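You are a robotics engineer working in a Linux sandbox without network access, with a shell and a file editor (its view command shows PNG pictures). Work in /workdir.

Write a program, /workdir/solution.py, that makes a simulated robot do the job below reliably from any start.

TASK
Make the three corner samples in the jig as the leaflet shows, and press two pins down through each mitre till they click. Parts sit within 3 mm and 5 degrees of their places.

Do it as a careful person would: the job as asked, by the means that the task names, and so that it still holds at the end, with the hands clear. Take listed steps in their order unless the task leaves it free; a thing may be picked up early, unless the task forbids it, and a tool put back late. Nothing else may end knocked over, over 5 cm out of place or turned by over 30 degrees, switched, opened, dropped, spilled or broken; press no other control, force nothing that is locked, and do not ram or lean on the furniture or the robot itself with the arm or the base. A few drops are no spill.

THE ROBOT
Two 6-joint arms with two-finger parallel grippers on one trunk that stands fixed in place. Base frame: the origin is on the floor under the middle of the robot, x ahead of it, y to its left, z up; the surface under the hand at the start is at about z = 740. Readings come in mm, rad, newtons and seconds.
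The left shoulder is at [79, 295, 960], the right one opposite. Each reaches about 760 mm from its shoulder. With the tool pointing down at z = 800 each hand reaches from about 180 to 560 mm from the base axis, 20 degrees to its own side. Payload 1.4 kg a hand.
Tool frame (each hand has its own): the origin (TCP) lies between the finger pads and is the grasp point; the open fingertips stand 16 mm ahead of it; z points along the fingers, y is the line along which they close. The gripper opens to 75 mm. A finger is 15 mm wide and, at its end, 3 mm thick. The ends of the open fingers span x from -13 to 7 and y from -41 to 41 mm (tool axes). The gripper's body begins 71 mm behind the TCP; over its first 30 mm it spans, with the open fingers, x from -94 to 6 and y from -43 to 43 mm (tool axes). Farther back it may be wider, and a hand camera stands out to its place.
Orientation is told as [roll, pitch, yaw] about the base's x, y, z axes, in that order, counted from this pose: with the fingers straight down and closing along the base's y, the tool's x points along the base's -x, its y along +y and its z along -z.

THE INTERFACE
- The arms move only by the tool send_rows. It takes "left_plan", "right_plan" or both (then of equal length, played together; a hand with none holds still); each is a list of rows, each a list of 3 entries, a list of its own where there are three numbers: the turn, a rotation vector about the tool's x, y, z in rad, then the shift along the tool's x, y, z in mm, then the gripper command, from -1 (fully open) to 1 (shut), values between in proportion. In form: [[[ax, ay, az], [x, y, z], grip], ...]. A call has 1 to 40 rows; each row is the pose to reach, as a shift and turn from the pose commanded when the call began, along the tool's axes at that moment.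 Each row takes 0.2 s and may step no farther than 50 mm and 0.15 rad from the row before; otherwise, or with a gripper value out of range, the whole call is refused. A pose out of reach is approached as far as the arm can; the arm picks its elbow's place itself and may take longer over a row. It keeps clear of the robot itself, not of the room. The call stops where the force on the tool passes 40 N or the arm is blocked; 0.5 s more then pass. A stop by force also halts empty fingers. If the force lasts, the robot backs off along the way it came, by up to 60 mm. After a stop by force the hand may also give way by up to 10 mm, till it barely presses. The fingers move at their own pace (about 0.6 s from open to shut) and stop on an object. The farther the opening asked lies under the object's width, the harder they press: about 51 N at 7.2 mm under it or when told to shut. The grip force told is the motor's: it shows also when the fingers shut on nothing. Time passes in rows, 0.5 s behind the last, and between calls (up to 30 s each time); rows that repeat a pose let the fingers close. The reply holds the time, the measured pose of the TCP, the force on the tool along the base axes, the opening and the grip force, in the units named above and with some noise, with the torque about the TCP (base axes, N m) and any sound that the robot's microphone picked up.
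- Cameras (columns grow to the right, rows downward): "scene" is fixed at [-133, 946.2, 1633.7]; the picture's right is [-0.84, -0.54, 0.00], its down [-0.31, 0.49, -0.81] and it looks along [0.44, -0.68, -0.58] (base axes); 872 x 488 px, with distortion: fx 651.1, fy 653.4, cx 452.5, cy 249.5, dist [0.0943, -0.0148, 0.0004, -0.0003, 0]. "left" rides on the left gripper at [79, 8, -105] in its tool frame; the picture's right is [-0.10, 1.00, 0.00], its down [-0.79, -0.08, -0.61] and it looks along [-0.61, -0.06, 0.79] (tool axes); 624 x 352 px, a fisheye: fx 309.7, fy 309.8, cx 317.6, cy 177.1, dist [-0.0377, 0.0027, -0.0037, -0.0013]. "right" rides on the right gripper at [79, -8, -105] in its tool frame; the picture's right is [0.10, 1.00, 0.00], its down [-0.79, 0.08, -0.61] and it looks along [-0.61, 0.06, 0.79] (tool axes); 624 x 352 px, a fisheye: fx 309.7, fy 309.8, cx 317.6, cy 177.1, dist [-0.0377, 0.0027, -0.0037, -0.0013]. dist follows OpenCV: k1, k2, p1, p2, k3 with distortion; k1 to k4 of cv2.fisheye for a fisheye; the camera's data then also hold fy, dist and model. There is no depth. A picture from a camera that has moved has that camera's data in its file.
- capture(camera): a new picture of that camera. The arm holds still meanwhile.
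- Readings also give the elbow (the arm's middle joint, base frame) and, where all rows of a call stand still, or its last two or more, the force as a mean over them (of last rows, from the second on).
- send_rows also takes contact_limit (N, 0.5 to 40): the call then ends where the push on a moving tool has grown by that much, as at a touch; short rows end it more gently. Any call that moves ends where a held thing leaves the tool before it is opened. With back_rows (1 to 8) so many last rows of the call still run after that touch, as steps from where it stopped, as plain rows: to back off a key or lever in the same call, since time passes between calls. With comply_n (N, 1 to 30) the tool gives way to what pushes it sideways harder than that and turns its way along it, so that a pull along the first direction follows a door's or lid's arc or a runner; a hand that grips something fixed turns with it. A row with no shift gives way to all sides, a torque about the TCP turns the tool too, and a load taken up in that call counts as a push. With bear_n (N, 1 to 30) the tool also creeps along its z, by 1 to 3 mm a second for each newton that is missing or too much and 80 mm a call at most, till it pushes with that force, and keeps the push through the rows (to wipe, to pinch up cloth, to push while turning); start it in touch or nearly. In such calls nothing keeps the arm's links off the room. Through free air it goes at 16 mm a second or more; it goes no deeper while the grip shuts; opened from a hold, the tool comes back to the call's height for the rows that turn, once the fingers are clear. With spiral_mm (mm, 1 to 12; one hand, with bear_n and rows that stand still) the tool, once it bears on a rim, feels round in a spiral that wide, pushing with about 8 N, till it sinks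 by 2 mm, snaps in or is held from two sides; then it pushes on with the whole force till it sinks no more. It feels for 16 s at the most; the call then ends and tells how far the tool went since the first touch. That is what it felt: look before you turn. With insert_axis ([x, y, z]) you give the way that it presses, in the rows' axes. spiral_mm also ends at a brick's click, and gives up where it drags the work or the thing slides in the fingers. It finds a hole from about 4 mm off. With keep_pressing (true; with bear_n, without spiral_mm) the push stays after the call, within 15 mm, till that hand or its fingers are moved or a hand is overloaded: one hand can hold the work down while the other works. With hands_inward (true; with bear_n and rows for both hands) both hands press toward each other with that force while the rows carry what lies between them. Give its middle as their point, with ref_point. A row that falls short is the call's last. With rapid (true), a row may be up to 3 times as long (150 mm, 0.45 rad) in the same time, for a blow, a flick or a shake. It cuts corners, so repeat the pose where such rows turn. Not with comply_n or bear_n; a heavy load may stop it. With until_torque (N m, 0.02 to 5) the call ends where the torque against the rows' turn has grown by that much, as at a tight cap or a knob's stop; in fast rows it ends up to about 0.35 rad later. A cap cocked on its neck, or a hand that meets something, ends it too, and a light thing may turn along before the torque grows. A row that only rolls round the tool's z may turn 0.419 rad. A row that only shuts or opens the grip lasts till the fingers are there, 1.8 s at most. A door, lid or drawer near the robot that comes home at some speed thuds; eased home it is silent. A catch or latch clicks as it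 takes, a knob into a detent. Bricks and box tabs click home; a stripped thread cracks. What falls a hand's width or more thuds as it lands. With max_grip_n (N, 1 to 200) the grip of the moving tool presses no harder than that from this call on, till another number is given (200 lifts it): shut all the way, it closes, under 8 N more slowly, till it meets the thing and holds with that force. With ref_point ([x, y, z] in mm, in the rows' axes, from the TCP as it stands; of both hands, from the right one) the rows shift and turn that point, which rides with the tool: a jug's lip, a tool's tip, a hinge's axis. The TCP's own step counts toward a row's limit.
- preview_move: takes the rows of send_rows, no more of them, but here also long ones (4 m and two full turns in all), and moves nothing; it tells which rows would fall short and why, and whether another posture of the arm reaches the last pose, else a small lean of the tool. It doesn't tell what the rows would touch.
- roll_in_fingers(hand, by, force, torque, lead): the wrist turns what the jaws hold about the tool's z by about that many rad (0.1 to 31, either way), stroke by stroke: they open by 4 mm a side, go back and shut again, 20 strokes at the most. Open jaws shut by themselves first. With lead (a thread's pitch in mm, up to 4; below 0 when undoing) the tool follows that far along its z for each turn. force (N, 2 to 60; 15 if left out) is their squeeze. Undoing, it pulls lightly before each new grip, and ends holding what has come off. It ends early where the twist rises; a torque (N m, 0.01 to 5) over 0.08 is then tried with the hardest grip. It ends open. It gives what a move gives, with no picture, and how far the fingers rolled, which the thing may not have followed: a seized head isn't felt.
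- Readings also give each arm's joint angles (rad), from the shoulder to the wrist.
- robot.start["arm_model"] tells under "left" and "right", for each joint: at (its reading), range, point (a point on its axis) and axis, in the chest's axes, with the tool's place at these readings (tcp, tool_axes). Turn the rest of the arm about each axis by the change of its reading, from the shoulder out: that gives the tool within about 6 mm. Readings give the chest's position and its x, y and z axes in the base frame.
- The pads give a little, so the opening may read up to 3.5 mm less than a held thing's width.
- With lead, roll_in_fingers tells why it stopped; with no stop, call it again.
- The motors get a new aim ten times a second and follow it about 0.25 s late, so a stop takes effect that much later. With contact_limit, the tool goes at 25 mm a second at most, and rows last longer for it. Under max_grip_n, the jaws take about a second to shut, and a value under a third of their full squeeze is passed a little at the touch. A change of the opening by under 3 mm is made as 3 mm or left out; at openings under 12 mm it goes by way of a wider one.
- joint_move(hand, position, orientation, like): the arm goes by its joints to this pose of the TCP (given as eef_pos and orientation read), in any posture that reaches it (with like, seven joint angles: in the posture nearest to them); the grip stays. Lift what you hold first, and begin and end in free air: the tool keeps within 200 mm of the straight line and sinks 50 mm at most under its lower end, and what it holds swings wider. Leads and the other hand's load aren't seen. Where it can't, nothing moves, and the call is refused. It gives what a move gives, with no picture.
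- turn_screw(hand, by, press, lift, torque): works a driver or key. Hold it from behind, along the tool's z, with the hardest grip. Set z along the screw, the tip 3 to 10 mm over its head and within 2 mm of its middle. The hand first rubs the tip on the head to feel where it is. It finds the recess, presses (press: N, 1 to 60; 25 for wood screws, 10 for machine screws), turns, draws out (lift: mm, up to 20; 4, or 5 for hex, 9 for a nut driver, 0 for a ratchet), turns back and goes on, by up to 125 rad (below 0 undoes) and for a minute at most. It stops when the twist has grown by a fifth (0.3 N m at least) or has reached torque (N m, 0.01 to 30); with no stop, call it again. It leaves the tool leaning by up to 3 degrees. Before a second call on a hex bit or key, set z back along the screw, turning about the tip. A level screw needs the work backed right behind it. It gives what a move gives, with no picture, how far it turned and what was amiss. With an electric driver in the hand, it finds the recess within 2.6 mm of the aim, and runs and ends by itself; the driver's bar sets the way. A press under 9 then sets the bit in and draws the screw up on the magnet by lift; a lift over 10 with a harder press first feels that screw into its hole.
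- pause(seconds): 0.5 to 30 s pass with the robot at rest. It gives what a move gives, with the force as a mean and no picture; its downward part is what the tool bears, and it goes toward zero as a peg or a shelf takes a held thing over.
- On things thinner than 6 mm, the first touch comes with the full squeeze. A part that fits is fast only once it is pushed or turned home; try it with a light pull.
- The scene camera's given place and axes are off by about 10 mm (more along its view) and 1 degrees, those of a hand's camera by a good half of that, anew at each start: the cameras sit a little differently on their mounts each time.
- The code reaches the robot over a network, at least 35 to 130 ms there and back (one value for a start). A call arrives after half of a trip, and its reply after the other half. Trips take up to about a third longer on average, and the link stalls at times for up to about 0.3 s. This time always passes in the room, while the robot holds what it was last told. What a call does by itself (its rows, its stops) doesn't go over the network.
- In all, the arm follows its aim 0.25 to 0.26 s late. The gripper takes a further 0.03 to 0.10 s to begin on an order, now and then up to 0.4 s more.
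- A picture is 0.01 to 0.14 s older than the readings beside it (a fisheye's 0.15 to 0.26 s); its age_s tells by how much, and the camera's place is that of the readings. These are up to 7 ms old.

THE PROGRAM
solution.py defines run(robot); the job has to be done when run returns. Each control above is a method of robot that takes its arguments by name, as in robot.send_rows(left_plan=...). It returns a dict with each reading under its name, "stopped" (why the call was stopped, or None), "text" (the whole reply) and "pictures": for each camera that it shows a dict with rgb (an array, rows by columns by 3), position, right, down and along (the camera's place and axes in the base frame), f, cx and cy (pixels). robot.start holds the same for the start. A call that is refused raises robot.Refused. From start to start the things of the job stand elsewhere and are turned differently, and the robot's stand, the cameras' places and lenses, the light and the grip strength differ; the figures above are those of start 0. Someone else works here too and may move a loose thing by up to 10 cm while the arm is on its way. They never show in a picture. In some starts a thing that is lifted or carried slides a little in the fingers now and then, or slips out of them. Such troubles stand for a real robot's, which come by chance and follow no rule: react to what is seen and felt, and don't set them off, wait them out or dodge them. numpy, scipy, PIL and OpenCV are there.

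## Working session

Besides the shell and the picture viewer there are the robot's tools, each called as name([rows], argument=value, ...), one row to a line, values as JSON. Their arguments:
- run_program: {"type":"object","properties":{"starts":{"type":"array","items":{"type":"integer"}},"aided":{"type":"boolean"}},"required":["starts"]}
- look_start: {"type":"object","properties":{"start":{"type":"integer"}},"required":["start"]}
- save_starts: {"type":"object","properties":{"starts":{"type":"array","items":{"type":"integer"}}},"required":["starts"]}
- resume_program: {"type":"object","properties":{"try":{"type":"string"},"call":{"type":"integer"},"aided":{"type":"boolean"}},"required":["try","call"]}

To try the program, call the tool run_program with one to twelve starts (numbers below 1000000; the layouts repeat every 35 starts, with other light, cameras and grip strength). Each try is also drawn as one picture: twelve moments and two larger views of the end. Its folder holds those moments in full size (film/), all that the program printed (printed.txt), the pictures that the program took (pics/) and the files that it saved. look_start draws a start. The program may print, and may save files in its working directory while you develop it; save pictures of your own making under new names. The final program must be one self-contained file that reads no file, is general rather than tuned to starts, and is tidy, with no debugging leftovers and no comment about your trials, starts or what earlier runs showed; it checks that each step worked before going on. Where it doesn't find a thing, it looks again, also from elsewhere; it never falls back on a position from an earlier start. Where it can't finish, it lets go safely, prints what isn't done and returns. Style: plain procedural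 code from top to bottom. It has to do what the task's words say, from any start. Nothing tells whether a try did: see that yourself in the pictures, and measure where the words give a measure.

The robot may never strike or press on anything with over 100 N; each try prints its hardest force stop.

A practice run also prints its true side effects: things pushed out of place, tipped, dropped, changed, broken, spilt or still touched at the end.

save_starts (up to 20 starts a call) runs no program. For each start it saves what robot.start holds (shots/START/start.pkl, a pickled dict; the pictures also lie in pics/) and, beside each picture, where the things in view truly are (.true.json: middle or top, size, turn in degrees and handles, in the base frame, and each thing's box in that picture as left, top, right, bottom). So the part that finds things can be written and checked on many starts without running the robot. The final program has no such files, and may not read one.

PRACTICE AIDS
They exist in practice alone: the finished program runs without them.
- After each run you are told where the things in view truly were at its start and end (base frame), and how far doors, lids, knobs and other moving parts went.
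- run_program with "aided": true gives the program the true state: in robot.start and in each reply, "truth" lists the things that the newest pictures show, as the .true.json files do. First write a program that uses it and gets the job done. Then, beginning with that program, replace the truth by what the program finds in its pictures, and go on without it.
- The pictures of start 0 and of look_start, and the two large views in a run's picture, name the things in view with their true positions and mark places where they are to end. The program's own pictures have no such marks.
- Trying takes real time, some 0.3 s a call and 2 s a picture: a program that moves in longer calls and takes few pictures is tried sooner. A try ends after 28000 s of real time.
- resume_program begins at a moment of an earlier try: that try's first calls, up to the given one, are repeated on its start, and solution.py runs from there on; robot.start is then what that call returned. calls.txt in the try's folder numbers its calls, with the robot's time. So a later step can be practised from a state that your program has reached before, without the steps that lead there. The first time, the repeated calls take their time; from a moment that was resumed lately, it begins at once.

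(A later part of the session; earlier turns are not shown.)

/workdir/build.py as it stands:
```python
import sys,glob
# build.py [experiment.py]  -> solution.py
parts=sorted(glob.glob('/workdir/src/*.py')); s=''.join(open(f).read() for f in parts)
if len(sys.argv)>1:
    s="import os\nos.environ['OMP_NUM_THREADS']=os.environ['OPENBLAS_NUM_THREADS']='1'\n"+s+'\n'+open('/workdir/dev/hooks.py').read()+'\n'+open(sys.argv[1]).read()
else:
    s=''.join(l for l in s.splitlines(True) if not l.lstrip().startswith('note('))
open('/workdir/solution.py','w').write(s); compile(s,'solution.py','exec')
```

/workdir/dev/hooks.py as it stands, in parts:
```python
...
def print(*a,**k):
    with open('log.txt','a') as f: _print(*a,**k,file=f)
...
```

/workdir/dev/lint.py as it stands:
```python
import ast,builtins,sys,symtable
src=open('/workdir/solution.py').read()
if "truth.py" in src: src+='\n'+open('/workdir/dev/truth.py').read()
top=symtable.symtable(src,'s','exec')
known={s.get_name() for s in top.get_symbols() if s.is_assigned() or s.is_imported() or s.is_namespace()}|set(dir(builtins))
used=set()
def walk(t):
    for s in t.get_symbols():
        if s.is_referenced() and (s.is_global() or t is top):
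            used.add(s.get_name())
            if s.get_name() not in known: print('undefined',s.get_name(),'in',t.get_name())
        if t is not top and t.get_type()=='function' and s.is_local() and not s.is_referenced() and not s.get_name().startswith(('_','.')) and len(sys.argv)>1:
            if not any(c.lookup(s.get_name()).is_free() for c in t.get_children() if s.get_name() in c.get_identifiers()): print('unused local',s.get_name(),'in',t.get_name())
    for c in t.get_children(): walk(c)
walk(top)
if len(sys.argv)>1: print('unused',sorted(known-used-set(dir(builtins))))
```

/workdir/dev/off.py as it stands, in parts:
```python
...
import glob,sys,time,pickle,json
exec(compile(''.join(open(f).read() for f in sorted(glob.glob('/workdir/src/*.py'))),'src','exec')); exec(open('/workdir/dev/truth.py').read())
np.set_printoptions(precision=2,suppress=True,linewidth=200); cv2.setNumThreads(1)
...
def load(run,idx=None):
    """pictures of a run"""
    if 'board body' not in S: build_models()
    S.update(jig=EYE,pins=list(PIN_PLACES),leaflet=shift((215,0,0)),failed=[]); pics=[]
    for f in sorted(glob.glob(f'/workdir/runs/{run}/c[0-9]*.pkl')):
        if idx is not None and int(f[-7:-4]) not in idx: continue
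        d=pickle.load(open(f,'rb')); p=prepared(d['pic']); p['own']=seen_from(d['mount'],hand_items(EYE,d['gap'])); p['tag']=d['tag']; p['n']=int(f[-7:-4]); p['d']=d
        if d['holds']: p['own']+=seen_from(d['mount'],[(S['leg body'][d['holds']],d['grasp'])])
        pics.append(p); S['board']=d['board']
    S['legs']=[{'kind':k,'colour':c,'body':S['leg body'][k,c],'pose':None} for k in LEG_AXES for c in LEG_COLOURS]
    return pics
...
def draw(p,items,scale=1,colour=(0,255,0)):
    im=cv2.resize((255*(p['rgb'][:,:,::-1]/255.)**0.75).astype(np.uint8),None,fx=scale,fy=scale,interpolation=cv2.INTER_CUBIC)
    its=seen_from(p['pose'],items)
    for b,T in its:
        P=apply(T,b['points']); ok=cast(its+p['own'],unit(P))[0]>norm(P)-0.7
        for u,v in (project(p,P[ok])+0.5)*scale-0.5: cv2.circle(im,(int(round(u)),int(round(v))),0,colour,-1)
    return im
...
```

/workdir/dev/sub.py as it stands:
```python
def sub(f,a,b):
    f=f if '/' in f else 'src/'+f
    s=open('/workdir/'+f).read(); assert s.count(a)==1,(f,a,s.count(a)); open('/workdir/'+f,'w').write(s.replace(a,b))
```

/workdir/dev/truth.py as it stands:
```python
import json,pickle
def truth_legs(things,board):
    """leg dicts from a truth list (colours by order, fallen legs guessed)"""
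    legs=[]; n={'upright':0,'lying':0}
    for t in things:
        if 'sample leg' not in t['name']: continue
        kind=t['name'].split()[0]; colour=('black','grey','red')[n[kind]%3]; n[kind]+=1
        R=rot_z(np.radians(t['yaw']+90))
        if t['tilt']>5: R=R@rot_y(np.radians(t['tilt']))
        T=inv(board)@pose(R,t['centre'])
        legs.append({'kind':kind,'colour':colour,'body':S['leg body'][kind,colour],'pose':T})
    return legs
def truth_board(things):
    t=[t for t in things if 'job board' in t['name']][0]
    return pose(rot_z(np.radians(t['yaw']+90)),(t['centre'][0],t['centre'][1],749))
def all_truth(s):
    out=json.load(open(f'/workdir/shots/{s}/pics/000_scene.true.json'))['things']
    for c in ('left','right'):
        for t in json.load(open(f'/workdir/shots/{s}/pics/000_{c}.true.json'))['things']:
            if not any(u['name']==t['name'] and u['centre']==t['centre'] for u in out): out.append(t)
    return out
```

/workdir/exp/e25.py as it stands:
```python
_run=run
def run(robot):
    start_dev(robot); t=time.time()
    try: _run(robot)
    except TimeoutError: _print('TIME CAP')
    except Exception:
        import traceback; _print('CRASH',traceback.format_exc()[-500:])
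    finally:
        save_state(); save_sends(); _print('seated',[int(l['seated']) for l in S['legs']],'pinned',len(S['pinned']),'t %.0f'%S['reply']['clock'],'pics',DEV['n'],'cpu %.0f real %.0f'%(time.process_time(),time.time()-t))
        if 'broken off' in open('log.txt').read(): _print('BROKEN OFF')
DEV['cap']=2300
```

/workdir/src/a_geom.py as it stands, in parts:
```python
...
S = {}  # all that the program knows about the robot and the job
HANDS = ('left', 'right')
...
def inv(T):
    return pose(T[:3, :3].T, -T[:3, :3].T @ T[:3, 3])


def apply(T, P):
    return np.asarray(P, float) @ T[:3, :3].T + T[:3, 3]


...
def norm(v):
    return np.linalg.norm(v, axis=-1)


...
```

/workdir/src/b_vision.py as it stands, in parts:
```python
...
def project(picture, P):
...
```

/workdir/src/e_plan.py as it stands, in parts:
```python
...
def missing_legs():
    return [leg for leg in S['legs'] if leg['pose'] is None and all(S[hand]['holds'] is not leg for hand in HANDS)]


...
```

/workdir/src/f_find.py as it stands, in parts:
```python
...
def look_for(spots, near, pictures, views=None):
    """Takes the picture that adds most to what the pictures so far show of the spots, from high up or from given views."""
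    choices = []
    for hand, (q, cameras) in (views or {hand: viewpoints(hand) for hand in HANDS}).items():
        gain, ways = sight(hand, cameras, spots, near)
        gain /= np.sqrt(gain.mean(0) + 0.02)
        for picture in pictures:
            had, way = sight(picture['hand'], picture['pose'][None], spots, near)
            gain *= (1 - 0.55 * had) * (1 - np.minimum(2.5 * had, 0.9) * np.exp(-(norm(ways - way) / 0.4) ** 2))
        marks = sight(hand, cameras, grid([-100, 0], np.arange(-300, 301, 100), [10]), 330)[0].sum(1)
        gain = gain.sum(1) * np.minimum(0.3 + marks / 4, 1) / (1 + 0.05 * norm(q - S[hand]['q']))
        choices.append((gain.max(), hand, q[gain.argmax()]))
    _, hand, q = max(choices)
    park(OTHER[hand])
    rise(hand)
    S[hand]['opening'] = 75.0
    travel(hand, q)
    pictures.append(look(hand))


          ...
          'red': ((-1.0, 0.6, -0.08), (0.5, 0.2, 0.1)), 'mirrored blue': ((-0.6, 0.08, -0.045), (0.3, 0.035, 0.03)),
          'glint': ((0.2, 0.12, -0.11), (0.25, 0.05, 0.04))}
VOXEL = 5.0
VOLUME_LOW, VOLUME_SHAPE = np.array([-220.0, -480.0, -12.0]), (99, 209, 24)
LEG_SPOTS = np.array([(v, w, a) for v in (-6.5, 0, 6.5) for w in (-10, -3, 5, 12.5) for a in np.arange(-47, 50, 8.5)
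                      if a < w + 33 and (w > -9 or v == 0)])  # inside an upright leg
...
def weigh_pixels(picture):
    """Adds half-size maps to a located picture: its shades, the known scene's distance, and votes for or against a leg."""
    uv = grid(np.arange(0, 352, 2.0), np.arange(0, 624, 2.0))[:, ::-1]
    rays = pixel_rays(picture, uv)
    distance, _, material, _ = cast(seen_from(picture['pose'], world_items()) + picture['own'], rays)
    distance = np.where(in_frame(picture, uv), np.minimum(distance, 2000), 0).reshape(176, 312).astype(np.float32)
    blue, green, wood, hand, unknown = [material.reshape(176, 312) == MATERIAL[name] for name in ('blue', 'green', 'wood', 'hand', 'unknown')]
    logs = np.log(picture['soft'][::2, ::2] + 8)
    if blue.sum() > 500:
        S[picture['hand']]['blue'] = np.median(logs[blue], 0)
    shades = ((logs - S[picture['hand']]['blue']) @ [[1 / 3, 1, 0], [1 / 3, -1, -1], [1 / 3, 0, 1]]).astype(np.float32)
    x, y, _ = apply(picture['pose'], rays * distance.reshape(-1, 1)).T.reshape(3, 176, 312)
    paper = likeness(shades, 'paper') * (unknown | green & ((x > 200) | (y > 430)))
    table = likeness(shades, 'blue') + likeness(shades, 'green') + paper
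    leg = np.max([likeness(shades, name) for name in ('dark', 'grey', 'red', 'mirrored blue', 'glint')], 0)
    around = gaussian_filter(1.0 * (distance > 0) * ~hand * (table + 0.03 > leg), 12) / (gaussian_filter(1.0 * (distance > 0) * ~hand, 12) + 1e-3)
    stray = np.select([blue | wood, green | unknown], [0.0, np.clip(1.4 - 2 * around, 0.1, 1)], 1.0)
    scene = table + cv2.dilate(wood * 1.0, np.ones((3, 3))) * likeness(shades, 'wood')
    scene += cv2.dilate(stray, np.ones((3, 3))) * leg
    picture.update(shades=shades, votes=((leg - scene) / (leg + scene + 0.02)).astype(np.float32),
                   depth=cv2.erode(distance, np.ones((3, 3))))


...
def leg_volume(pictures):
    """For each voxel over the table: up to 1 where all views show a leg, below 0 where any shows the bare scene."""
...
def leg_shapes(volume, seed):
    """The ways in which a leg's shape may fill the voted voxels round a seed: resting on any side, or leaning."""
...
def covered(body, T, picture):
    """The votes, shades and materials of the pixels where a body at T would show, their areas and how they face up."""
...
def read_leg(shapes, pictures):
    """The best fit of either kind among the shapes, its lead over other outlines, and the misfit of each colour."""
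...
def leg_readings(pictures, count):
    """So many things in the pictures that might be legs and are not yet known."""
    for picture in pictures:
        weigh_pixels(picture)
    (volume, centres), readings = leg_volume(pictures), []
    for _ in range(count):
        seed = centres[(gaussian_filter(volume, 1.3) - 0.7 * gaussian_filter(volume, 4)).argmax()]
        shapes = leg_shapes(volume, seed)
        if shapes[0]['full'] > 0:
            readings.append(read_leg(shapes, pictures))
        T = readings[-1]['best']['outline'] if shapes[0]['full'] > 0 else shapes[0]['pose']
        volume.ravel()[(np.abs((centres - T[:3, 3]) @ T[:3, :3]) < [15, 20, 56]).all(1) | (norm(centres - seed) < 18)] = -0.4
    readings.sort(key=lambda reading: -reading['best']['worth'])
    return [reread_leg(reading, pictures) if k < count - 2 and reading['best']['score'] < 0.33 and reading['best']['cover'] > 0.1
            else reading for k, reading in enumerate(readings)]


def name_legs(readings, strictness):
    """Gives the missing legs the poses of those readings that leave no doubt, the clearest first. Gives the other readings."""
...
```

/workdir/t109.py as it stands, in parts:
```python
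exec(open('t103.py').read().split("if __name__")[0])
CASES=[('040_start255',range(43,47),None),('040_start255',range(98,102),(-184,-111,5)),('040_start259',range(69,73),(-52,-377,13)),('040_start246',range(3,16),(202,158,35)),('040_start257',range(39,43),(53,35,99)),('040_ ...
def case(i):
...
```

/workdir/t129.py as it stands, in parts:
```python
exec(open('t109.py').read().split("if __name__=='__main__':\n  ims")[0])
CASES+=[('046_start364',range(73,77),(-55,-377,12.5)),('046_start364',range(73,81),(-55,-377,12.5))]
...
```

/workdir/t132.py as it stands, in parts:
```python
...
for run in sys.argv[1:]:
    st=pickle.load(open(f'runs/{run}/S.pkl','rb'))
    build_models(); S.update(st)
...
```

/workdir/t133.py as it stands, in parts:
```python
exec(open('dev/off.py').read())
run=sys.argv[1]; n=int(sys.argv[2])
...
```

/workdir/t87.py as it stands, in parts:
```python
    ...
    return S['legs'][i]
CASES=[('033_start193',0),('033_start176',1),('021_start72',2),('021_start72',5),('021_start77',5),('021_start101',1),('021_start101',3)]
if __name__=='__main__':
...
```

View /workdir/tmp/o.png

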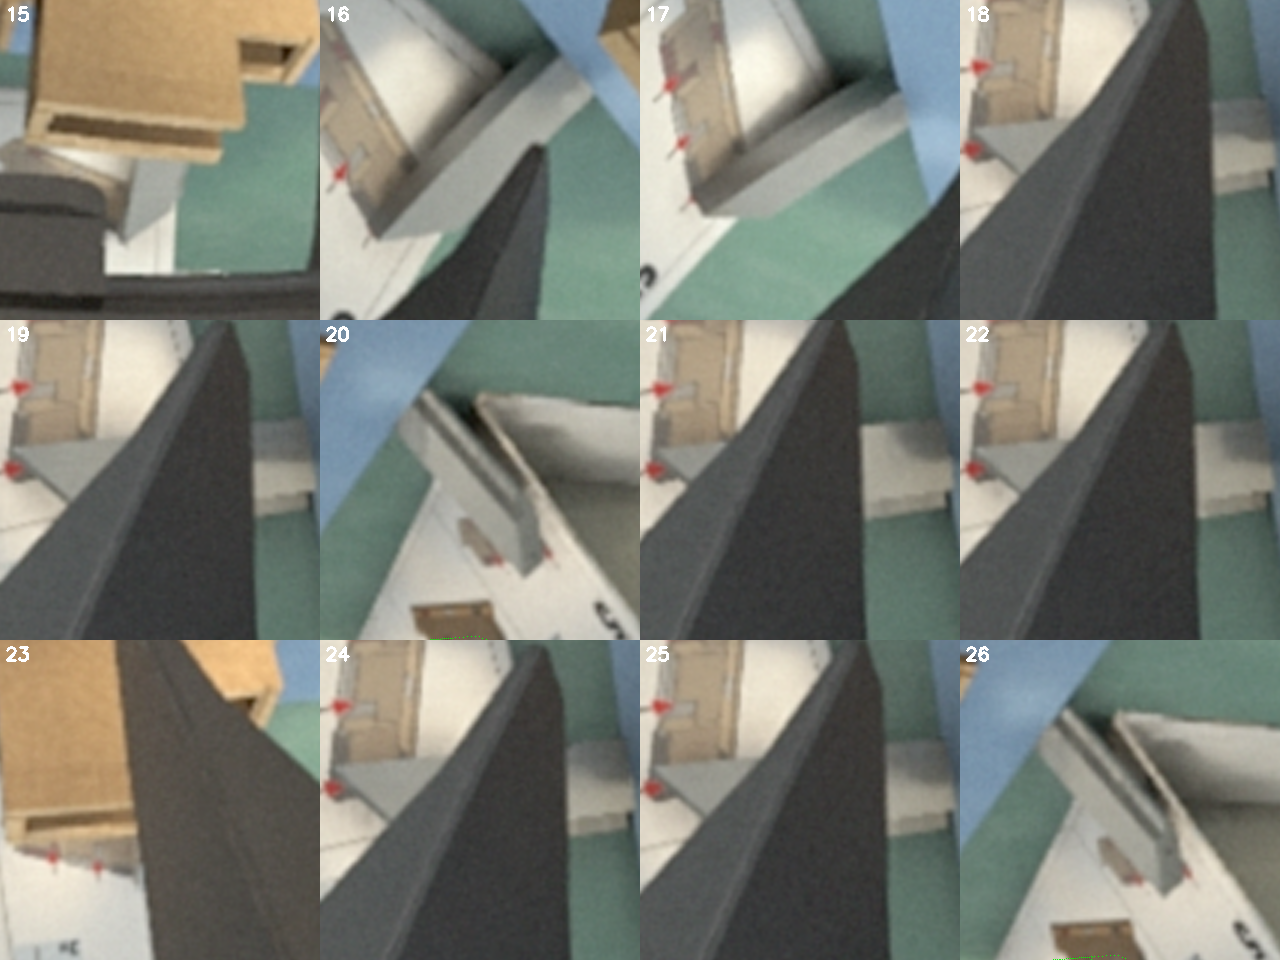

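```bash
cd /workdir && cat > t134.py <<'EOF'
exec(open('dev/off.py').read())
def setup(run,idx):
    pics=load(run,idx); last=pics[-1]['d']
    for h in HANDS: S[h]={'holds':None}
    S['leaflet']=pickle.load(open(f'runs/{run}/S.pkl','rb'))['leaflet']
    for l,(k,c,T) in zip(S['legs'],last['legs']): l['pose']=T
    for p in pics: weigh_pixels(p)
    return pics
def show(b,r=None): return '%s %s %s s%.2f c%.2f w%.2f'%(b['kind'],b['pose'][:3,3].round(),b['outline'][:3,2],b['score'],b['cover'],b['worth'])+(' lead %.2f %s'%(r['lead'],{k[0]:round(float(v),1) for k,v in r['misfits'].items()}) if r else '')
def fill(volume,T): return map_coordinates(volume,((apply(T,LEG_SPOTS)-VOLUME_LOW)/VOXEL).T,order=1,cval=-0.4).mean()
if __name__=='__main__':
  d=pickle.load(open('runs/038_start211/c018.pkl','rb')); T0=[T for k,c,T in d['legs'] if (k,c)==('upright','grey')][0]; print(T0)
  pickle.dump(T0,open('tmp/T0.pkl','wb'))
  for run,n in (('049_start421',14),('049_start421',28),('040_start246',14),('033_start176',14),('033_start176',34)):
    pics=setup(run,range(3,n+1)); volume,centres=leg_volume(pics)
    r=read_leg([{'pose':T0,'rests':False}],pics); print(run,n,'true',show(r['best'],r),'fill %.2f'%fill(volume,r['best']['outline']))
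    g=gaussian_filter(volume,1.3)-0.7*gaussian_filter(volume,4); near=norm(centres-T0[:3,3])<70; seed=centres[np.where(near,g.ravel(),-9).argmax()]
    print('  seed',seed,'%.2f of %.2f'%(g.ravel()[near].max(),g.max()))
    for s in leg_shapes(volume,seed): print('   ',s['pose'][:3,3].round(),s['pose'][:3,2],'%.2f'%s['full'],s['rests'])
    if (run,n)==('049_start421',28):
        ims=[]
        for p in pics:
            c=project(p,apply(inv(p['pose']),T0[None,:3,3]))[0]
            if not(20<c[0]<604 and 20<c[1]<330): continue
            row=[]
            for im in (draw(p,[(S['leg body']['upright','grey'],r['best']['pose'])],2),cv2.cvtColor(cv2.resize((127+127*p['votes']).astype(np.uint8),None,fx=4,fy=4,interpolation=0),cv2.COLOR_GRAY2BGR)):
                im=cv2.copyMakeBorder(im,200,200,200,200,0); u,v=(c*2).astype(int)+200
                im=im[v-100:v+100,u-100:u+100].copy(); cv2.putText(im,str(p['n']),(5,20),0,0.6,(0,255,255),2); row.append(im)
            ims.append(np.hstack(row))
        ims=ims[:15]; ims+=[ims[0]*0]*(-len(ims)%3)
        cv2.imwrite('tmp/o.png',np.vstack([np.hstack(ims[k:k+3]) for k in range(0,len(ims),3)]))
EOF
python t134.py
```

```text
[[ -0.75   0.01   0.66 202.09]
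 [ -0.01  -1.    -0.01 158.25]
 [  0.66  -0.01   0.75  33.29]
 [  0.     0.     0.     1.  ]]
049_start421 14 true upright [201. 158.  35.] [ 0.64 -0.01  0.77] s0.36 c0.04 w0.38 lead 0.38 {'r': 2.7, 'g': 0.6, 'b': 3.1} fill -0.07
  seed [170. 155.   3.] 0.65 of 0.86
    [148. 170.  23.] [-0.71  0.34  0.62] 0.34 False
    [148. 170.  23.] [ 0.71 -0.34 -0.62] 0.34 False
    [148. 170.  23.] [ 0.71 -0.34 -0.62] 0.34 False
    [148. 170.  23.] [-0.71  0.34  0.62] 0.34 False
    [174. 153.   6.] [ 0.81 -0.59  0.  ] 0.25 True
    [166. 158.   6.] [-0.81  0.59  0.  ] 0.25 True
    [159. 163.  15.] [-0.81  0.59  0.  ] 0.24 True
    [164. 157.  15.] [ 0.8 -0.6  0. ] 0.22 True
    [164. 167.   9.] [-0.8   0.61  0.  ] 0.21 True
    [158. 160.   9.] [-0.81  0.59  0.  ] 0.21 True
049_start421 28 true upright [202. 158.  34.] [ 0.66 -0.01  0.75] s0.43 c0.12 w0.49 lead 0.49 {'r': 2.8, 'g': 0.7, 'b': 3.3} fill 0.08
  seed [175. 155.   3.] 0.83 of 0.83
    [176. 158.   5.] [ 0.82 -0.48 -0.33] 0.32 False
    [176. 158.   5.] [-0.82  0.48  0.33] 0.32 False
    [176. 158.   5.] [-0.82  0.48  0.33] 0.32 False
    [176. 158.   5.] [ 0.82 -0.48 -0.33] 0.32 False
    [165. 163.   6.] [-0.81  0.59  0.  ] 0.31 True
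    [179. 153.   6.] [ 0.81 -0.58  0.  ] 0.31 True
    [186. 152.   6.] [ 0.83 -0.56  0.  ] 0.29 True
    [164. 166.   9.] [-0.88  0.48  0.  ] 0.29 True
    [164. 163.  15.] [-0.81  0.58  0.  ] 0.29 True
    [162. 160.   9.] [-0.84  0.55  0.  ] 0.29 True
040_start246 14 true upright [208. 154.  25.] [0.75 0.09 0.66] s0.16 c0.31 w0.14 lead 0.14 {'r': 2.8, 'g': 0.0, 'b': 2.1} fill 0.42
  seed [175. 155.   8.] 0.73 of 0.85
    [200. 158.  35.] [0.65 0.   0.76] 0.59 False
    [200. 158.  35.] [-0.65 -0.   -0.76] 0.59 False
    [200. 158.  35.] [-0.65 -0.   -0.76] 0.59 False
    [200. 158.  35.] [0.65 0.   0.76] 0.59 False
    [196. 159.  41.] [0. 0. 1.] 0.43 True
    [198. 152.  41.] [0. 0. 1.] 0.42 True
    [196. 159.  41.] [0. 0. 1.] 0.43 True
    [196. 159.  41.] [0. 0. 1.] 0.43 True
    [196. 159.  41.] [0. 0. 1.] 0.43 True
    [196. 159.  41.] [0. 0. 1.] 0.43 True
    [196. 159.  41.] [0. 0. 1.] 0.43 True
    [196. 159.  41.] [0. 0. 1.] 0.43 TrueTraceback (most recent call last):
  File "/workdir/t134.py", line 15, in <module>
    pics=setup(run,range(3,n+1)); volume,centres=leg_volume(pics)
  File "/workdir/t134.py", line 5, in setup
    S['leaflet']=pickle.load(open(f'runs/{run}/S.pkl','rb'))['leaflet']
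                 ~~~~~~~~~~~~~~~~~~~~~~~~~~~~~~~~~~~~~~~~~~~^^^^^^^^^^^
KeyError: 'leaflet'
```

View /workdir/tmp/o.png

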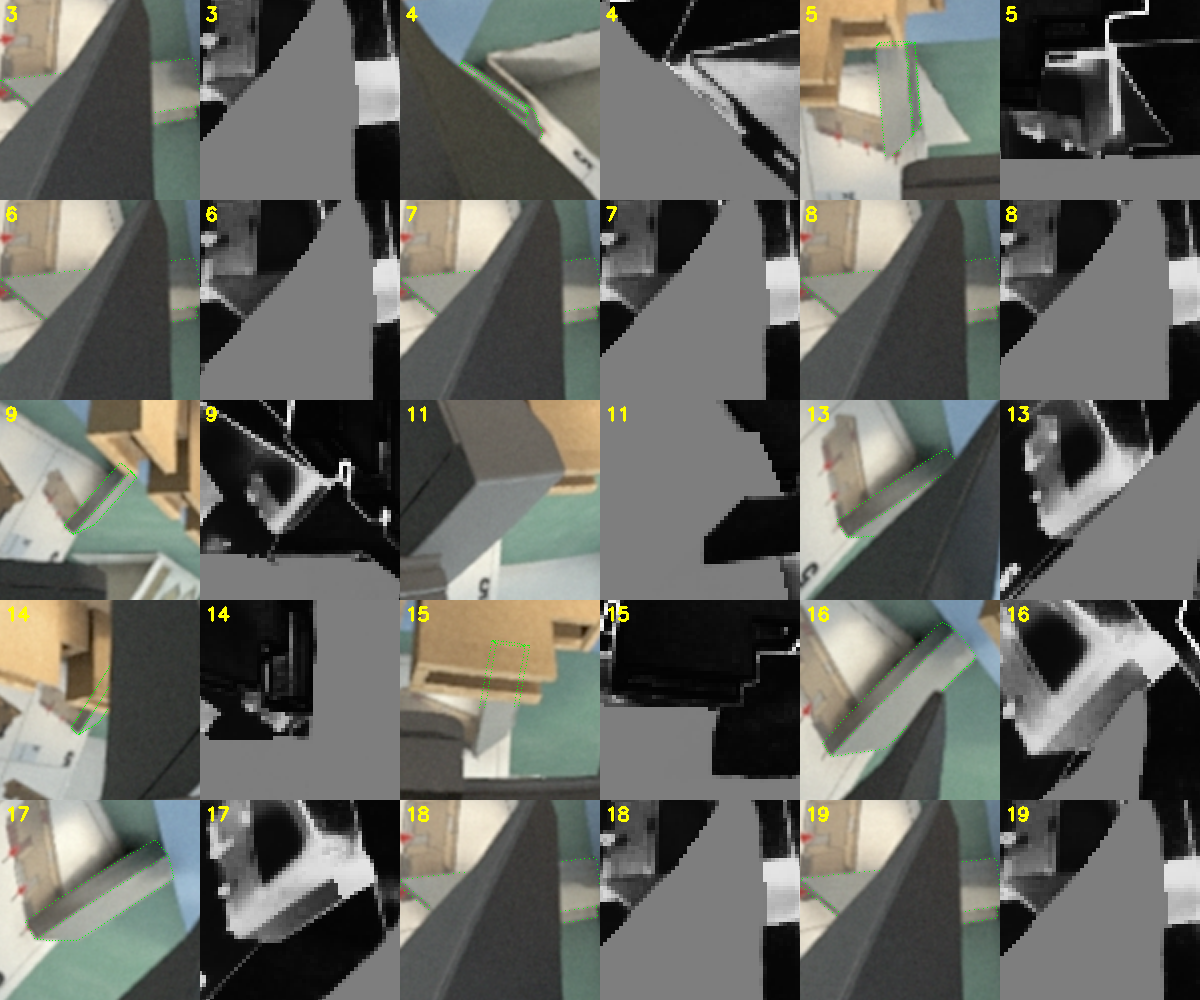

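```bash
cd /workdir && cat > t135.py <<'EOF'
import pickle,glob,numpy as np
for r in sorted(glob.glob('runs/049_*')):
    P=[pickle.load(open(r+'/c%03d.pkl'%k,'rb'))['pic']['pose'] for k in range(3,15)]
    dup=[int(any(np.linalg.norm(a[:3,3]-b[:3,3])<30 and np.trace(a[:3,:3].T@b[:3,:3])>2.97 for b in P[:i])) for i,a in enumerate(P)]
    print(r[-3:],dup,[l.split()[2] for l in open(r+'/log.txt') if l.startswith(' found')][:8])
EOF
python t135.py; cat > t136.py <<'EOF'
exec(open('t134.py').read().split("if __name__")[0])
T0=pickle.load(open('tmp/T0.pkl','rb'))
for run,n in (('049_start421',20),('040_start246',20),('044_start351',18),('038_start211',17)):
    pics=setup(run,range(3,n+1)) if run>'039' else None
    if not pics: continue
    print(run)
    for p in pics:
        c=covered(S['leg body']['upright','grey'],T0,p)
        if len(c['votes'])>60:
            neg=c['votes']<-0.15
            print('  ',p['n'],len(c['votes']),np.percentile(c['votes'],[10,25,50,75,90]),'neg shades',np.median(c['shades'][neg],0) if neg.any() else '')
EOF
python t136.py; grep -n "upright grey" -A14 runs/045_start351/log.txt | cut -c1-170 | head -50
```

```text
421 [0, 0, 0, 1, 1, 1, 0, 0, 0, 0, 0, 0] ['14', '15', '16', '19', '22', '25', '28', '43']
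422 [0, 0, 0, 0, 1, 1, 0, 0, 0, 0, 0, 0] ['14']
426 [0, 0, 0, 0, 0, 0, 0, 0, 0, 0, 0, 0] ['14']
429 [0, 0, 0, 0, 0, 0, 0, 0, 0, 0, 0, 0] ['14']
430 [0, 0, 0, 0, 0, 0, 0, 0, 0, 0, 0, 0] ['14']
434 [0, 0, 0, 0, 0, 0, 0, 0, 0, 0, 0, 0] ['14', '16', '58', '88', '90', '92']
435 [0, 0, 0, 0, 0, 0, 0, 0, 0, 0, 0, 0] ['14', '48', '73']
437 [0, 0, 0, 0, 0, 0, 0, 0, 0, 0, 0, 0] ['14', '21']
439 [0, 0, 0, 0, 0, 0, 0, 0, 0, 0, 0, 0] ['14']
440 [0, 0, 0, 0, 0, 0, 0, 0, 0, 0, 0, 0] ['14']
443 [0, 0, 0, 0, 0, 0, 0, 0, 0, 0, 0, 0] ['14', '19', '21', '50']
448 [0, 0, 0, 0, 0, 0, 0, 0, 0, 0, 0, 0] ['14', '55', '57']
049_start421
   3 205 [-0.45  0.41  0.55  0.72  0.78] neg shades [ 0.1   0.21 -0.23]
   5 230 [-0.73 -0.63 -0.38  0.52  0.71] neg shades [ 0.14  0.21 -0.24]
   6 216 [-0.62 -0.52  0.05  0.62  0.78] neg shades [ 0.11  0.22 -0.24]
   7 212 [-0.59 -0.44  0.46  0.71  0.78] neg shades [ 0.11  0.22 -0.24]
   8 208 [-0.62 -0.51  0.43  0.69  0.78] neg shades [ 0.12  0.22 -0.24]
   9 97 [-0.66 -0.42  0.38  0.62  0.7 ] neg shades [ 0.16  0.2  -0.24]
   13 178 [-0.04  0.42  0.52  0.62  0.71] neg shades [ 0.06  0.22 -0.23]
   16 468 [-0.32 -0.12  0.46  0.68  0.76] neg shades [ 0.05  0.23 -0.23]
   17 400 [-0.53 -0.25  0.49  0.66  0.74] neg shades [ 0.11  0.22 -0.23]
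   18 194 [-0.54 -0.19  0.51  0.75  0.79] neg shades [ 0.12  0.22 -0.23]
   19 225 [-0.6  -0.47  0.47  0.74  0.79] neg shades [ 0.13  0.22 -0.24]
   20 295 [-0.69 -0.51  0.46  0.65  0.72] neg shades [ 0.12  0.24 -0.24]
040_start246
   3 282 [0.38 0.43 0.49 0.65 0.78] neg shades 
   4 174 [0.58 0.62 0.71 0.77 0.79] neg shades [ 0.08  0.2  -0.22]
   5 81 [0.51 0.54 0.57 0.59 0.6 ] neg shades 
   8 570 [0.41 0.45 0.56 0.67 0.79] neg shades 
   9 64 [0.57 0.61 0.7  0.73 0.73] neg shades 
   10 356 [0.07 0.13 0.2  0.33 0.52] neg shades 
   12 357 [0.06 0.12 0.2  0.32 0.49] neg shades [-0.87  0.04 -0.26]
   13 351 [0.06 0.13 0.21 0.34 0.5 ] neg shades [-0.86  0.03 -0.26]
   14 338 [0.07 0.13 0.2  0.33 0.51] neg shades [-0.92  0.   -0.27]
   15 134 [0.61 0.65 0.7  0.73 0.75] neg shades 
   16 203 [0.56 0.64 0.72 0.75 0.77] neg shades 
   20 329 [0.08 0.15 0.22 0.36 0.52] neg shades [-0.81  0.03 -0.24]
044_start351
   3 262 [0.56 0.64 0.72 0.77 0.79] neg shades [-0.26  0.04 -0.03]
   4 191 [0.42 0.63 0.7  0.75 0.77] neg shades [ 0.12  0.24 -0.22]
   5 254 [0.23 0.3  0.38 0.5  0.65] neg shades 
   7 414 [0.51 0.54 0.62 0.71 0.79] neg shades [ 0.11  0.21 -0.21]
   8 169 [0.45 0.59 0.69 0.76 0.78] neg shades [ 0.09  0.24 -0.23]
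   9 82 [0.57 0.64 0.71 0.74 0.75] neg shades 
   13 290 [0.56 0.65 0.69 0.72 0.77] neg shades [ 0.01  0.17 -0.25]
   15 434 [0.36 0.39 0.47 0.61 0.73] neg shades 
   16 601 [0.2  0.37 0.5  0.64 0.79] neg shades 
   17 520 [0.29 0.32 0.4  0.52 0.64] neg shades [-0.33  0.03 -0.12]
   18 453 [0.31 0.36 0.43 0.59 0.75] neg shades [ 0.05  0.24 -0.22]
```

```bash
cd /workdir && cp -r src src_bak45 && cat > tmp/ed.py <<'EOF'
exec(open('/workdir/dev/sub.py').read())
sub('f_find.py',"""(ways - way) / 0.4) ** 2))
""","""(ways - way) / 0.4) ** 2))
            same = (norm(cameras[:, :3, 3] - picture['pose'][:3, 3]) < 45) & (cameras[:, :3, 2] @ picture['pose'][:3, 2] > 0.975)
            gain[same] *= 0.1
""")
sub('f_find.py',"""          'glint': ((0.2, 0.12, -0.11), (0.25, 0.05, 0.04))}""","""          'glint': ((0.2, 0.12, -0.11), (0.25, 0.05, 0.04)), 'sunlit grey': ((0.0, 0.21, -0.22), (0.13, 0.04, 0.04))}""")
sub('f_find.py',"""('dark', 'grey', 'red', 'mirrored blue', 'glint')""","""('dark', 'grey', 'red', 'mirrored blue', 'glint', 'sunlit grey')""")
sub('f_find.py',"""    readings.sort(key=lambda reading: -reading['best']['worth'])
""","""    readings.sort(key=lambda reading: 0.08 * min(reading['misfits'][leg['colour']] for leg in missing_legs()) - reading['best']['worth'])
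""")
EOF
python tmp/ed.py; cat > t137.py <<'EOF'
exec(open('t134.py').read().split("if __name__")[0])
T0=pickle.load(open('tmp/T0.pkl','rb'))
for a in sys.argv[1:]:
    run,lo,n=a.split(':'); pics=setup(run,range(int(lo),int(n)+1))
    S['legs'][1]['pose']=None
    if int(n)==14:
        for l in S['legs']: l['pose']=None
    t=time.time(); rs=leg_readings(pics,len(missing_legs())+3); print(a,'%.0fs'%(time.time()-t))
    for k,r in enumerate(rs):
        if norm(r['best']['pose'][:3,3]-T0[:3,3])<70 or len(rs)<6 and k<2: print('   ',k,show(r['best'],r),flush=True)
EOF
(python t137.py 049_start421:3:14 049_start421:3:17 049_start421:3:28 049_start421:40:43 > tmp/a.txt &  python t137.py 040_start246:3:14 040_start246:3:21 044_start351:3:14 044_start351:3:16 045_start351:3:18 > tmp/b.txt; wait); cat tmp/a.txt tmp/b.txt
```

```text
049_start421:3:14 39s
    6 lying [168. 163.  17.] [-0.96  0.24  0.13] s0.11 c0.12 w0.27 lead 0.09 {'r': 3.4, 'g': 0.0, 'b': 2.1}
049_start421:3:17 22s
    0 lying [210. 166.  12.] [0.92 0.38 0.05] s0.09 c0.13 w0.26 lead 0.02 {'r': 2.5, 'g': 0.7, 'b': 2.9}
    1 upright [224. 149.  46.] [ 0.06 -0.18  0.98] s0.14 c0.06 w0.27 lead 0.03 {'r': 3.4, 'g': 1.3, 'b': 4.4}
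049_start421:3:28 14s
    0 upright [202. 158.  34.] [ 0.66 -0.01  0.75] s0.43 c0.29 w0.57 lead 0.18 {'r': 2.9, 'g': 0.7, 'b': 3.5}
    1 upright [ -16. -138.    9.] [ 0.02 -1.   -0.01] s0.09 c0.05 w0.12 lead 0.01 {'r': 5.1, 'g': 0.0, 'b': 3.9}
049_start421:40:43 15s
    0 upright [ -7. -41.  54.] [-0.22  0.32  0.92] s0.17 c0.12 w0.33 lead 0.09 {'r': 5.5, 'g': 0.0, 'b': 4.8}
    1 upright [  -6. -118.   -2.] [ 0.03  1.   -0.03] s0.37 c0.31 w0.45 lead 0.09 {'r': 5.2, 'g': 0.0, 'b': 4.0}
040_start246:3:14 39s
    7 upright [209. 149.  40.] [0.15 0.11 0.98] s0.08 c0.13 w0.24 lead 0.02 {'r': 3.2, 'g': 0.0, 'b': 3.1}
040_start246:3:21 33s
    0 upright [214. 155.  18.] [-0.74 -0.07 -0.67] s0.25 c0.20 w0.35 lead 0.01 {'r': 2.3, 'g': 0.6, 'b': 1.4}
    1 lying [243.  -3.  77.] [0.05 0.96 0.26] s0.33 c0.38 w0.52 lead 0.09 {'r': 0.0, 'g': 3.2, 'b': 3.1}
    2 upright [204. 139.  44.] [ 0.01 -0.03  1.  ] s0.10 c0.13 w0.26 lead 0.02 {'r': 3.0, 'g': 0.2, 'b': 3.0}
044_start351:3:14 34s
    5 upright [204. 158.  43.] [0.2  0.04 0.98] s0.14 c0.23 w0.35 lead 0.01 {'r': 3.5, 'g': 0.1, 'b': 3.8}
    7 upright [178. 161.  50.] [0.13 0.04 0.99] s0.10 c0.11 w0.26 lead 0.01 {'r': 3.7, 'g': 0.0, 'b': 3.9}
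044_start351:3:16 26s
    0 upright [202. 158.  34.] [ 0.66 -0.01  0.75] s0.36 c0.48 w0.59 lead 0.59 {'r': 2.8, 'g': 0.0, 'b': 2.6}
    1 lying [199. 122.   8.] [ 0.27 -0.96 -0.04] s0.07 c0.03 w0.19 lead 0.03 {'r': 2.8, 'g': 0.3, 'b': 2.9}Traceback (most recent call last):
  File "/workdir/t137.py", line 4, in <module>
    run,lo,n=a.split(':'); pics=setup(run,range(int(lo),int(n)+1))
                                ~~~~~^^^^^^^^^^^^^^^^^^^^^^^^^^^^^
  File "<string>", line 5, in setup
FileNotFoundError: [Errno 2] No such file or directory: 'runs/045_start351/S.pkl'
```

```bash
cd /workdir && W=190 ./pv 049_start434 0 | grep -v "head\|tip \|ready" | head -50; cat lg; for s in 434 435 437 443 448; do echo == $s; grep -v "^  *\(leg\|grasp\|slid\|foot\|gap\|above\|tip\|free\|pull\)" runs/049_start$s/log.txt | sed '/^pin /,$d' | cut -c1-130 | grep -B3 -A1 "found\|LOST\|STOP" | tail -n +3 | head -24; done
```

```text
found 1 14 missing [('upright', 'black')]
found 1 16 missing []
draw 1.1 left [-59.7 2.7 19.1] [0. -0.3 -0.9]
pull 4.0 3.5 [-3.5 0.9 -1.3 -1.2 3.8 7.7] [0.9 1.8 0.7]
pull 4.0 3.3 [-3.3 0.7 -0.8 -2.8 2.4 7.9] [7.9 -1. 1.4]
pull 5.5 3.6 [-3.8 0.4 -0.7 -8.6 -8.4 9.1] [9.9 -1. 0.6]
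pull 7.0 4.5 [-4.6 0.2 -1.1 -8.8 -6. 9.2] [7.8 0.3 0.2]
pull 8.5 4.9 [-5. -0.2 -1.1 -8.7 -5. 8.8] [10.8 0. 0.1]
pull 10.0 5.9 [-6. -0.3 -1.5 -8.5 -3. 8.3] [12. -0.4 -0.5]
pull 11.5 8.8 [-8.8 -0.2 -1.9 -8. 3.6 7.6] [8.9 2.5 0.]
pull 11.5 9.2 [-9.2 -0.4 -1.2 -8.4 2.7 6.7] [15.4 -1.7 0.5]
pull 13.0 25.2 [-24.7 0.4 -1.5 12.6 43.4 -11.4] [11.3 0.1 1.4]
pull 12.0 35.1 [-34.8 0. -1.3 4.8 29.1 -14.5] [12.5 -0.8 2.1]
pull 11.0 43.8 [-43.6 -0.4 -1.5 0.7 24. -10.1] [9.2 0.1 3.5]
moved [1.4 0.8 0. 0. 0. -18.9] [539.7 46.6 749.]
moved [-0. -0. 0. 0. 0. -0.2] [541.1 47.4 749.]
upright red t 206 left n2 c8.6 w18 skew0.0 from [-2. 329. 61.] [0.1 0.1 -0.9] to [-123. 122. 61.] [0.1 -0.0 -0.9] rest
leg 20 0.5 131 [1.5 -0.2 -0.3 1.1 -0.8 -41.7]
leg 21 0.6 62 [-0.2 0.4 -0.1 -0.1 1.1 31.1]
gap 17.2 [-0.5 -0.4 0.7 2. -4.3 -3.]
slid? 0.5 0.6
grasp 22 0.6 61 [-3.6 -0.2 3.6 -1.1 41.6 -0.8]
grasp 23 0.5 75 [0.8 -0. -1.1 -0.2 -11. 3.]
open | true [-218 211 -12] y59 t0 JIG [-38 -2 0] 0
rests 24 0.5 61 [-1.4 0.8 1.9 -2.2 -5.6 -8.4]
upright red t 235 right n1 c5.5 w30 skew0.0 from [-124. 116. 69.] [0.3 0.5 -0.7] to [56. -90. 111.] [0.6 0. -0.7] seat0.6
leg 25 0.4 147 [0.2 0.1 -0.4 0.6 -0.9 -9.6]
leg 26 0.5 121 [0.6 1.1 -0.3 1.8 0.2 2.3]
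gap 29.0 [0.7 -0.4 0.4 -1.1 -0.2 -0.3]
grasp 27 0.5 117 [-0.5 -0.1 -0.3 -2.8 17. 7.]
slid? 0.4 0.3
grasp 28 0.4 111 [0.2 -0.1 -0.3 -0.3 -2.8 -3.6]
grasp 29 0.4 117 [0.2 0.1 -0.3 -4. -2.6 -2.]
foot [4.0 0.9 43.0] [0.1 0.1 3.2] | true [-38 -1 44] y-1 t1 JIG [-38 -2 0] 0
foot [-1. -1.5 34.8] [-1.2 -1.3 -1.3] | true [-42 -2 36] y-1 t1 JIG [-39 -2 0] 0
grasp 30 0.4 72 [-0.1 -0. -0.3 0.5 -6.9 -1.8]
open | true [-41 -2 0] y-1 t0 JIG [-39 -2 0] 0
sits 32 [0.4 0.2 0.2 0.1 0.1 0.1 0.1 0.1 0.1] [1 0 0 0 0 0 0 0 0] [-0. 0. -0.3 -4.9 6. 2.] | true [-41 -2 0] y-1 t0 JIG [-39 -2 0] 0
upright grey t 285 left n2 c9.6 w18 skew0.0 from [146. 397. 57.] [0.5 0.4 -0.6] to [-126. 180. 57.] [0.7 -0. -0.6] rest
leg 33 0.4 82 [0.7 -0.5 0.3 1.4 -0.2 7.6]
leg 34 0.4 83 [-0.2 -0. 0.1 2.4 -2.5 0.3]
gap 17.2 [-0.7 0.8 0.7 -21.2 -1.2 -10.8]
grasp 35 0.3 61 [-0.9 0. 0.6 0.4 3. -3.7]
grasp 36 0.4 79 [-0. 0.1 -0.1 -3.9 1.4 -2.]
open | true [-215 146 -12] y269 t0 JIG [-39 -2 0] 0
rests 37 0.6 133 [-1.8 0.6 -0.2 1.8 1.7 -4.5]
upright grey t 320 left n1 c5.4 w30 skew0.0 from [-121. 188. 70.] [0. -0.5 -0.8] to [53. 35. 112.] [0.5 0. -0.8] seat0.6
leg 38 0.4 134 [1.5 -0.1 0. -6.8 4.3 -1.1]
leg 39 0.3 122 [0.2 0.3 -0.1 -2. -0.1 27.5]
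gap 29.0 [-0.4 0.5 0.8 3.6 -0.1 0.6]
#!/bin/bash
# lg run [grep -v pattern]: compact leg log
sed 's/np.float64//g' /workdir/runs/$1/log.txt | grep -v -E "^ +(grasp|above|free|lean|tip|slid)" | sed -E 's/ +/ /g; s/\[ /[/g' | cut -c1-${2:-170}
== 434
draw 1.168477477748122 left [-59.7    2.77  19.16] [ 0.   -0.3  -0.96]
--
  open | true [-36  -3   0] y-1 t0 JIG [-39  -2   0] 0
  sits 53 [0.61 0.29 0.27 0.25 0.25 0.22 0.21 0.16 0.14] [1 0 0 0 0 0 0 0 0] [ 0.1 -0.7 -0.3 -4.8 -3.  -1.4] | true [-36  -3   0] 
lying red t 401 right n1 c6.6 w18 skew0.0 from [ -71. -232.   35.] [-0.    0.34 -0.94] to [  56. -159.  122.] [ 0.13  0.34 -0.93] 
 found 1 58 missing []
lying red t 454 left n2 c19.8 w30 skew0.0 from [ -50. -181.   20.] [ 0.02 -0.64 -0.77] to [-120.  131.   67.] [-0.   -0.77 -0.64] 
--
  open | true [-41  -3   0] y-1 t0 JIG [-39  -2   0] 0
  sits 82 [0.51 0.36 0.03 0.1  0.31 0.22] [1 0 0 0 0 0] [ 0.4 -0.4  0.1 -2.  12.5 -1.9] | true [-41  -3   0] y-1 t0 JIG [-39  -2  
lying grey t 639 right n2 c10.1 w18 skew0.0 from [ -46. -378.   28.] [-0. -0. -1.] to [-120. -120.   28.] [-0. -0. -1.] rest
 found 1 88 missing [('lying', 'grey')]
 found 1 90 missing [('lying', 'grey')]
 found 0.7 92 missing []
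lying grey t 764 right n3 c15.3 w30 skew0.0 from [ -50. -394.   19.] [ 0.03  0.64 -0.77] to [-129. -185.   67.] [ 0.66  0.38 -0.64
== 435
--
  open | true [-178  185  -82] y21 t180 
  rests 43 0.39 140 [ 1.1  0.1 -0.1 -2.1 -4.8  2.2]
lying red t 319 left n2 c9.9 w18 skew0.0 from [-120.   65.   22.] [ 0.23 -0.6  -0.77] to [-120.  233.   57.] [ 0.    0.77 -0.64] r
 found 1 48 missing []
lying red t 390 left n2 c10.3 w18 skew0.0 from [-116.  132.   22.] [ 0.24 -0.59 -0.77] to [-120.  233.   47.] [ 0.    0.77 -0.64] 
--
  open | true [0 0 0] y0 t0 
  sits 67 [0.58 0.14 0.15 0.24 0.25 0.26] [1 0 0 0 0 0] [ 0.6 -0.6 -0.5 -3.2 -8.3 -1.9] | true [0 0 0] y0 t0 
lying black t 540 right n1 c4.7 w18 skew0.0 from [ -40. -238.   35.] [ 0.5   0.02 -0.87] to [ 60. 150. 116.] [ 0.    0.5  -0.87] s
  STOP right stopped in row 4 (right hand): the held thing left the tool; the commanded pose is now the measured one stopped in ro
  LOST 0.0 stopped in row 4 (right hand): the held thing left the tool; the commanded pose is now the measured one
 found 1 73 missing []
lying black t 602 right n1 c4.7 w18 skew0.0 from [ -32. -236.   35.] [ 0.5   0.02 -0.87] to [ 60. 150. 116.] [ 0.    0.5  -0.87] s
== 437
  STOP left stopped in row 25 (left hand): the held thing left the tool; the commanded pose is now the measured one heard: thud | 
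  LOST 0.0 
 found 1 21 missing []
upright red t 199 right n2 c8.3 w30 skew0.0 from [ -26. -154.   20.] [-0.03  0.5  -0.87] to [-126.  110.   66.] [ 0.43  0.75 -0.5 
== 443
 found 1 19 missing [('upright', 'red')]
 found 1 21 missing []
upright red t 175 right n1 c3.5 w18 skew0.0 from [-183.  259.   72.] [-0. -0. -1.] to [ 60. -88. 112.] [ 0.  0. -1.] seat0.0
--
  other destination
  open | true [-84 201 -12] y60 t0 
  rests 46 0.55 82 [ 5.1 -3.  -3.3 -3.2 -3.3 14.9]
 found 1 50 missing []
upright grey t 389 right n1 c3.2 w18 skew0.0 from [-25. 237.  71.] [-0.  0. -1.] to [ 60.  38. 102.] [ 0.  0. -1.] seat0.0
== 448
--
  open | true [-181  -60  -82] y34 t0 
  rests 50 0.82 120 [  0.9  -0.1   0.8  -1.9 -19.7  -1. ]
lying grey t 336 left n1 c4.3 w18 skew0.0 from [-132.  -42.   36.] [ 0.1  -0.14 -0.98] to [ 60.  21. 119.] [ 0.   -0.17 -0.98] sea
 found 1 55 missing [('lying', 'grey')]
 found 1 57 missing []
lying grey t 409 right n3 c16.8 w30 skew0.0 from [-112. -120.   22.] [-0. -0. -1.] to [-120. -124.   22.] [ 0.  0. -1.] rest
```

```bash
cd /workdir && W=190 ./pv 049_start434 1 | grep -v "^ *head\|^ *tip " | head -60
```

```text
pin ('red', 0) ('right', array([0.7 , 0.3, 0.4])) t 970 
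take -60.0 gap 2.6 [2.1 1.0 10.9]
ready True False [1.7 0. 11.0] [18.9 0.5 29.2] lean 0.0 room 7.2 |
aimed 1 122 [-0.1 -0.1] | 
held [-0.4 -0.2 0.] |
dip 123 [0.8 0.5 -0.2] [-1.8 -1.1 0.8] | 
dip 124 [0.8 0.5 -0.3] [-2.1 -0.7 1.1] | 
ready True False [1.6 0. 11.] [19.6 0.6 28.3] lean 0.0 room 7.3 |
aimed 1 128 [0.4 -0.1] | 
held [-0.6 -0.3 0.] |
dip 129 [-0.6 0.0 0.2] [-3.9 -1.8 0.7] | 
dip 130 [-0.4 0.2 0.0] [-1.3 0.6 1.3] | 
ready True False [1.5 0. 11.0] [19.4 0.6 28.4] lean 0.0 room 7.4 |
aimed 4 137 [0.0 0.5] | 
held [-1. -0.6 0.] |
dip 138 [-0.3 -0.4 0.0] [0.7 0.1 1.1] | 
dip 139 [-0.2 -0.3 -0.0] [-0.1 0. 2.1] | 
ready True False [1.4 0. 11.] [19.1 0.6 28.7] lean 0.0 room 7.4 |
aimed 1 143 [0.1 0.1] | 
held [0.2 0.0 0.] |
dip 144 [0.2 -0.0 0.4] [-0.2 -0.5 0.6] | 
dip 145 [0.2 0.0 0.4] [-0.8 -0.7 1.7] | 
ready True False [1.6 0. 11.1] [18.8 0.6 29.3] lean 0.0 room 7.2 |
aimed 1 149 [0.1 -0.3] | 
held [-0.7 0.7 0.] |
dip 150 [-0.2 1.3 0.2] [-0.6 -0.9 -0.2] | 
dip 151 [-0.2 1.4 0.1] [-2.2 -0.3 1.4] | 
ready True False [1.6 0. 11.2] [18.9 0.6 29.2] lean 0.0 room 7.2 |
aimed 3 157 [0.4 -0.1] | 
held [0.0 -1.2 0.] |
dip 158 [0.2 -0.7 -0.2] [0.4 -0.9 1.2] | 
dip 159 [0.3 -0.6 -0.2] [-1.1 -1.3 1.6] | 
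ready True False [1.5 0. 11.1] [19.3 0.7 28.7] lean 0.0 room 7.3 |
aimed 1 163 [-0.1 -0.2] | 
held [-0.3 -0.4 0.] |
dip 164 [-0.1 0.1 -0.1] [-2.7 -0.7 0.2] | 
dip 165 [0.9 0.8 -0.2] [-0.7 -0.6 2.] | 
ready True False [1.6 0. 10.9] [18.2 0.7 29.5] lean 0.0 room 7.4 |
aimed 3 171 [-0.0 0.0] | 
held [-1.7 -1.1 0.] |
dip 172 [-1.8 -1.1 -2.3] [-1.3 -1.1 1.4] | 
dip 173 [-2.3 -1.2 -5.8] [-3.5 -2. 0.3] | 
sink 3 [-1.8 -1.1 9.2] [-0.2 -0.0 4.6] | 
guided 2.3 [0.4 -1.5 10.8] | 
push 4 [-0.6 -0.6 9.8] [1.9 0.5 4.7] 2.6 | 
push 8 [-1.2 -0.7 9.3] [1.1 0.2 7.5] 2.6 | 
push 12 [-0.4 -0.7 8.0] [-1.2 0.1 10.8] 2.6 | 
after 184 9.0 | 
aimed 3 188 [0.1 -0.0] | 
dip 189 [-0.9 -0.4 8.9] [-0.3 -0.1 2.1] | 
push 4 [-0.8 -0.2 8.7] [0.6 -0.8 5.] 0.0 | 
push 8 [-1.5 -0.5 8.6] [-1.3 -0.2 7.5] 0.0 | 
push 12 [-3.4 -0.7 1.8] [-1.1 0.8 11.1] 0.0 | heard: snap
pressed 192 True | 
```

```bash
cd /workdir && cat > t138.py <<'EOF'
import sys
src=open('dev/off.py').read()
if sys.argv[1]=='old': src=src.replace('/workdir/src/','/workdir/src_bak45/')
exec(src); exec(open('t134.py').read().split("\n",1)[1].split("if __name__")[0])
for f in sorted(glob.glob('runs/049_*/log.txt')+glob.glob('runs/046_*/log.txt')):
    run=f.split('/')[1]; prev=False
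    for l in open(f):
        isf=l.startswith(' found')
        if isf and not prev:
            n=int(l.split()[2]); lo=3 if n==14 else n-3
            pics=setup(run,range(lo,n+1)); 
            if n==14:
                for leg in S['legs']: leg['pose']=None
            miss=missing_legs()
            if miss and not(run.endswith('421') and n>50):
                rest=name_legs(leg_readings(pics,len(miss)+3),1)
                print(run[-3:],n,' '.join('%s%s%s'%(m['kind'][0],m['colour'][0],'-' if m['pose'] is None else m['pose'][:3,3].round().astype(int)) for m in miss).replace('  ',' '),'| rest %.2f'%max([r['best']['worth'] for r in rest],default=0),flush=True)
        prev=isf
EOF
(nohup nice -n 19 sh -c 'python t138.py new > tmp/reg_new.txt 2>&1; python t138.py old > tmp/reg_old.txt 2>&1' >/dev/null 2>&1 &); python build.py exp/e25.py && python dev/lint.py
```

```text
(no output)
```

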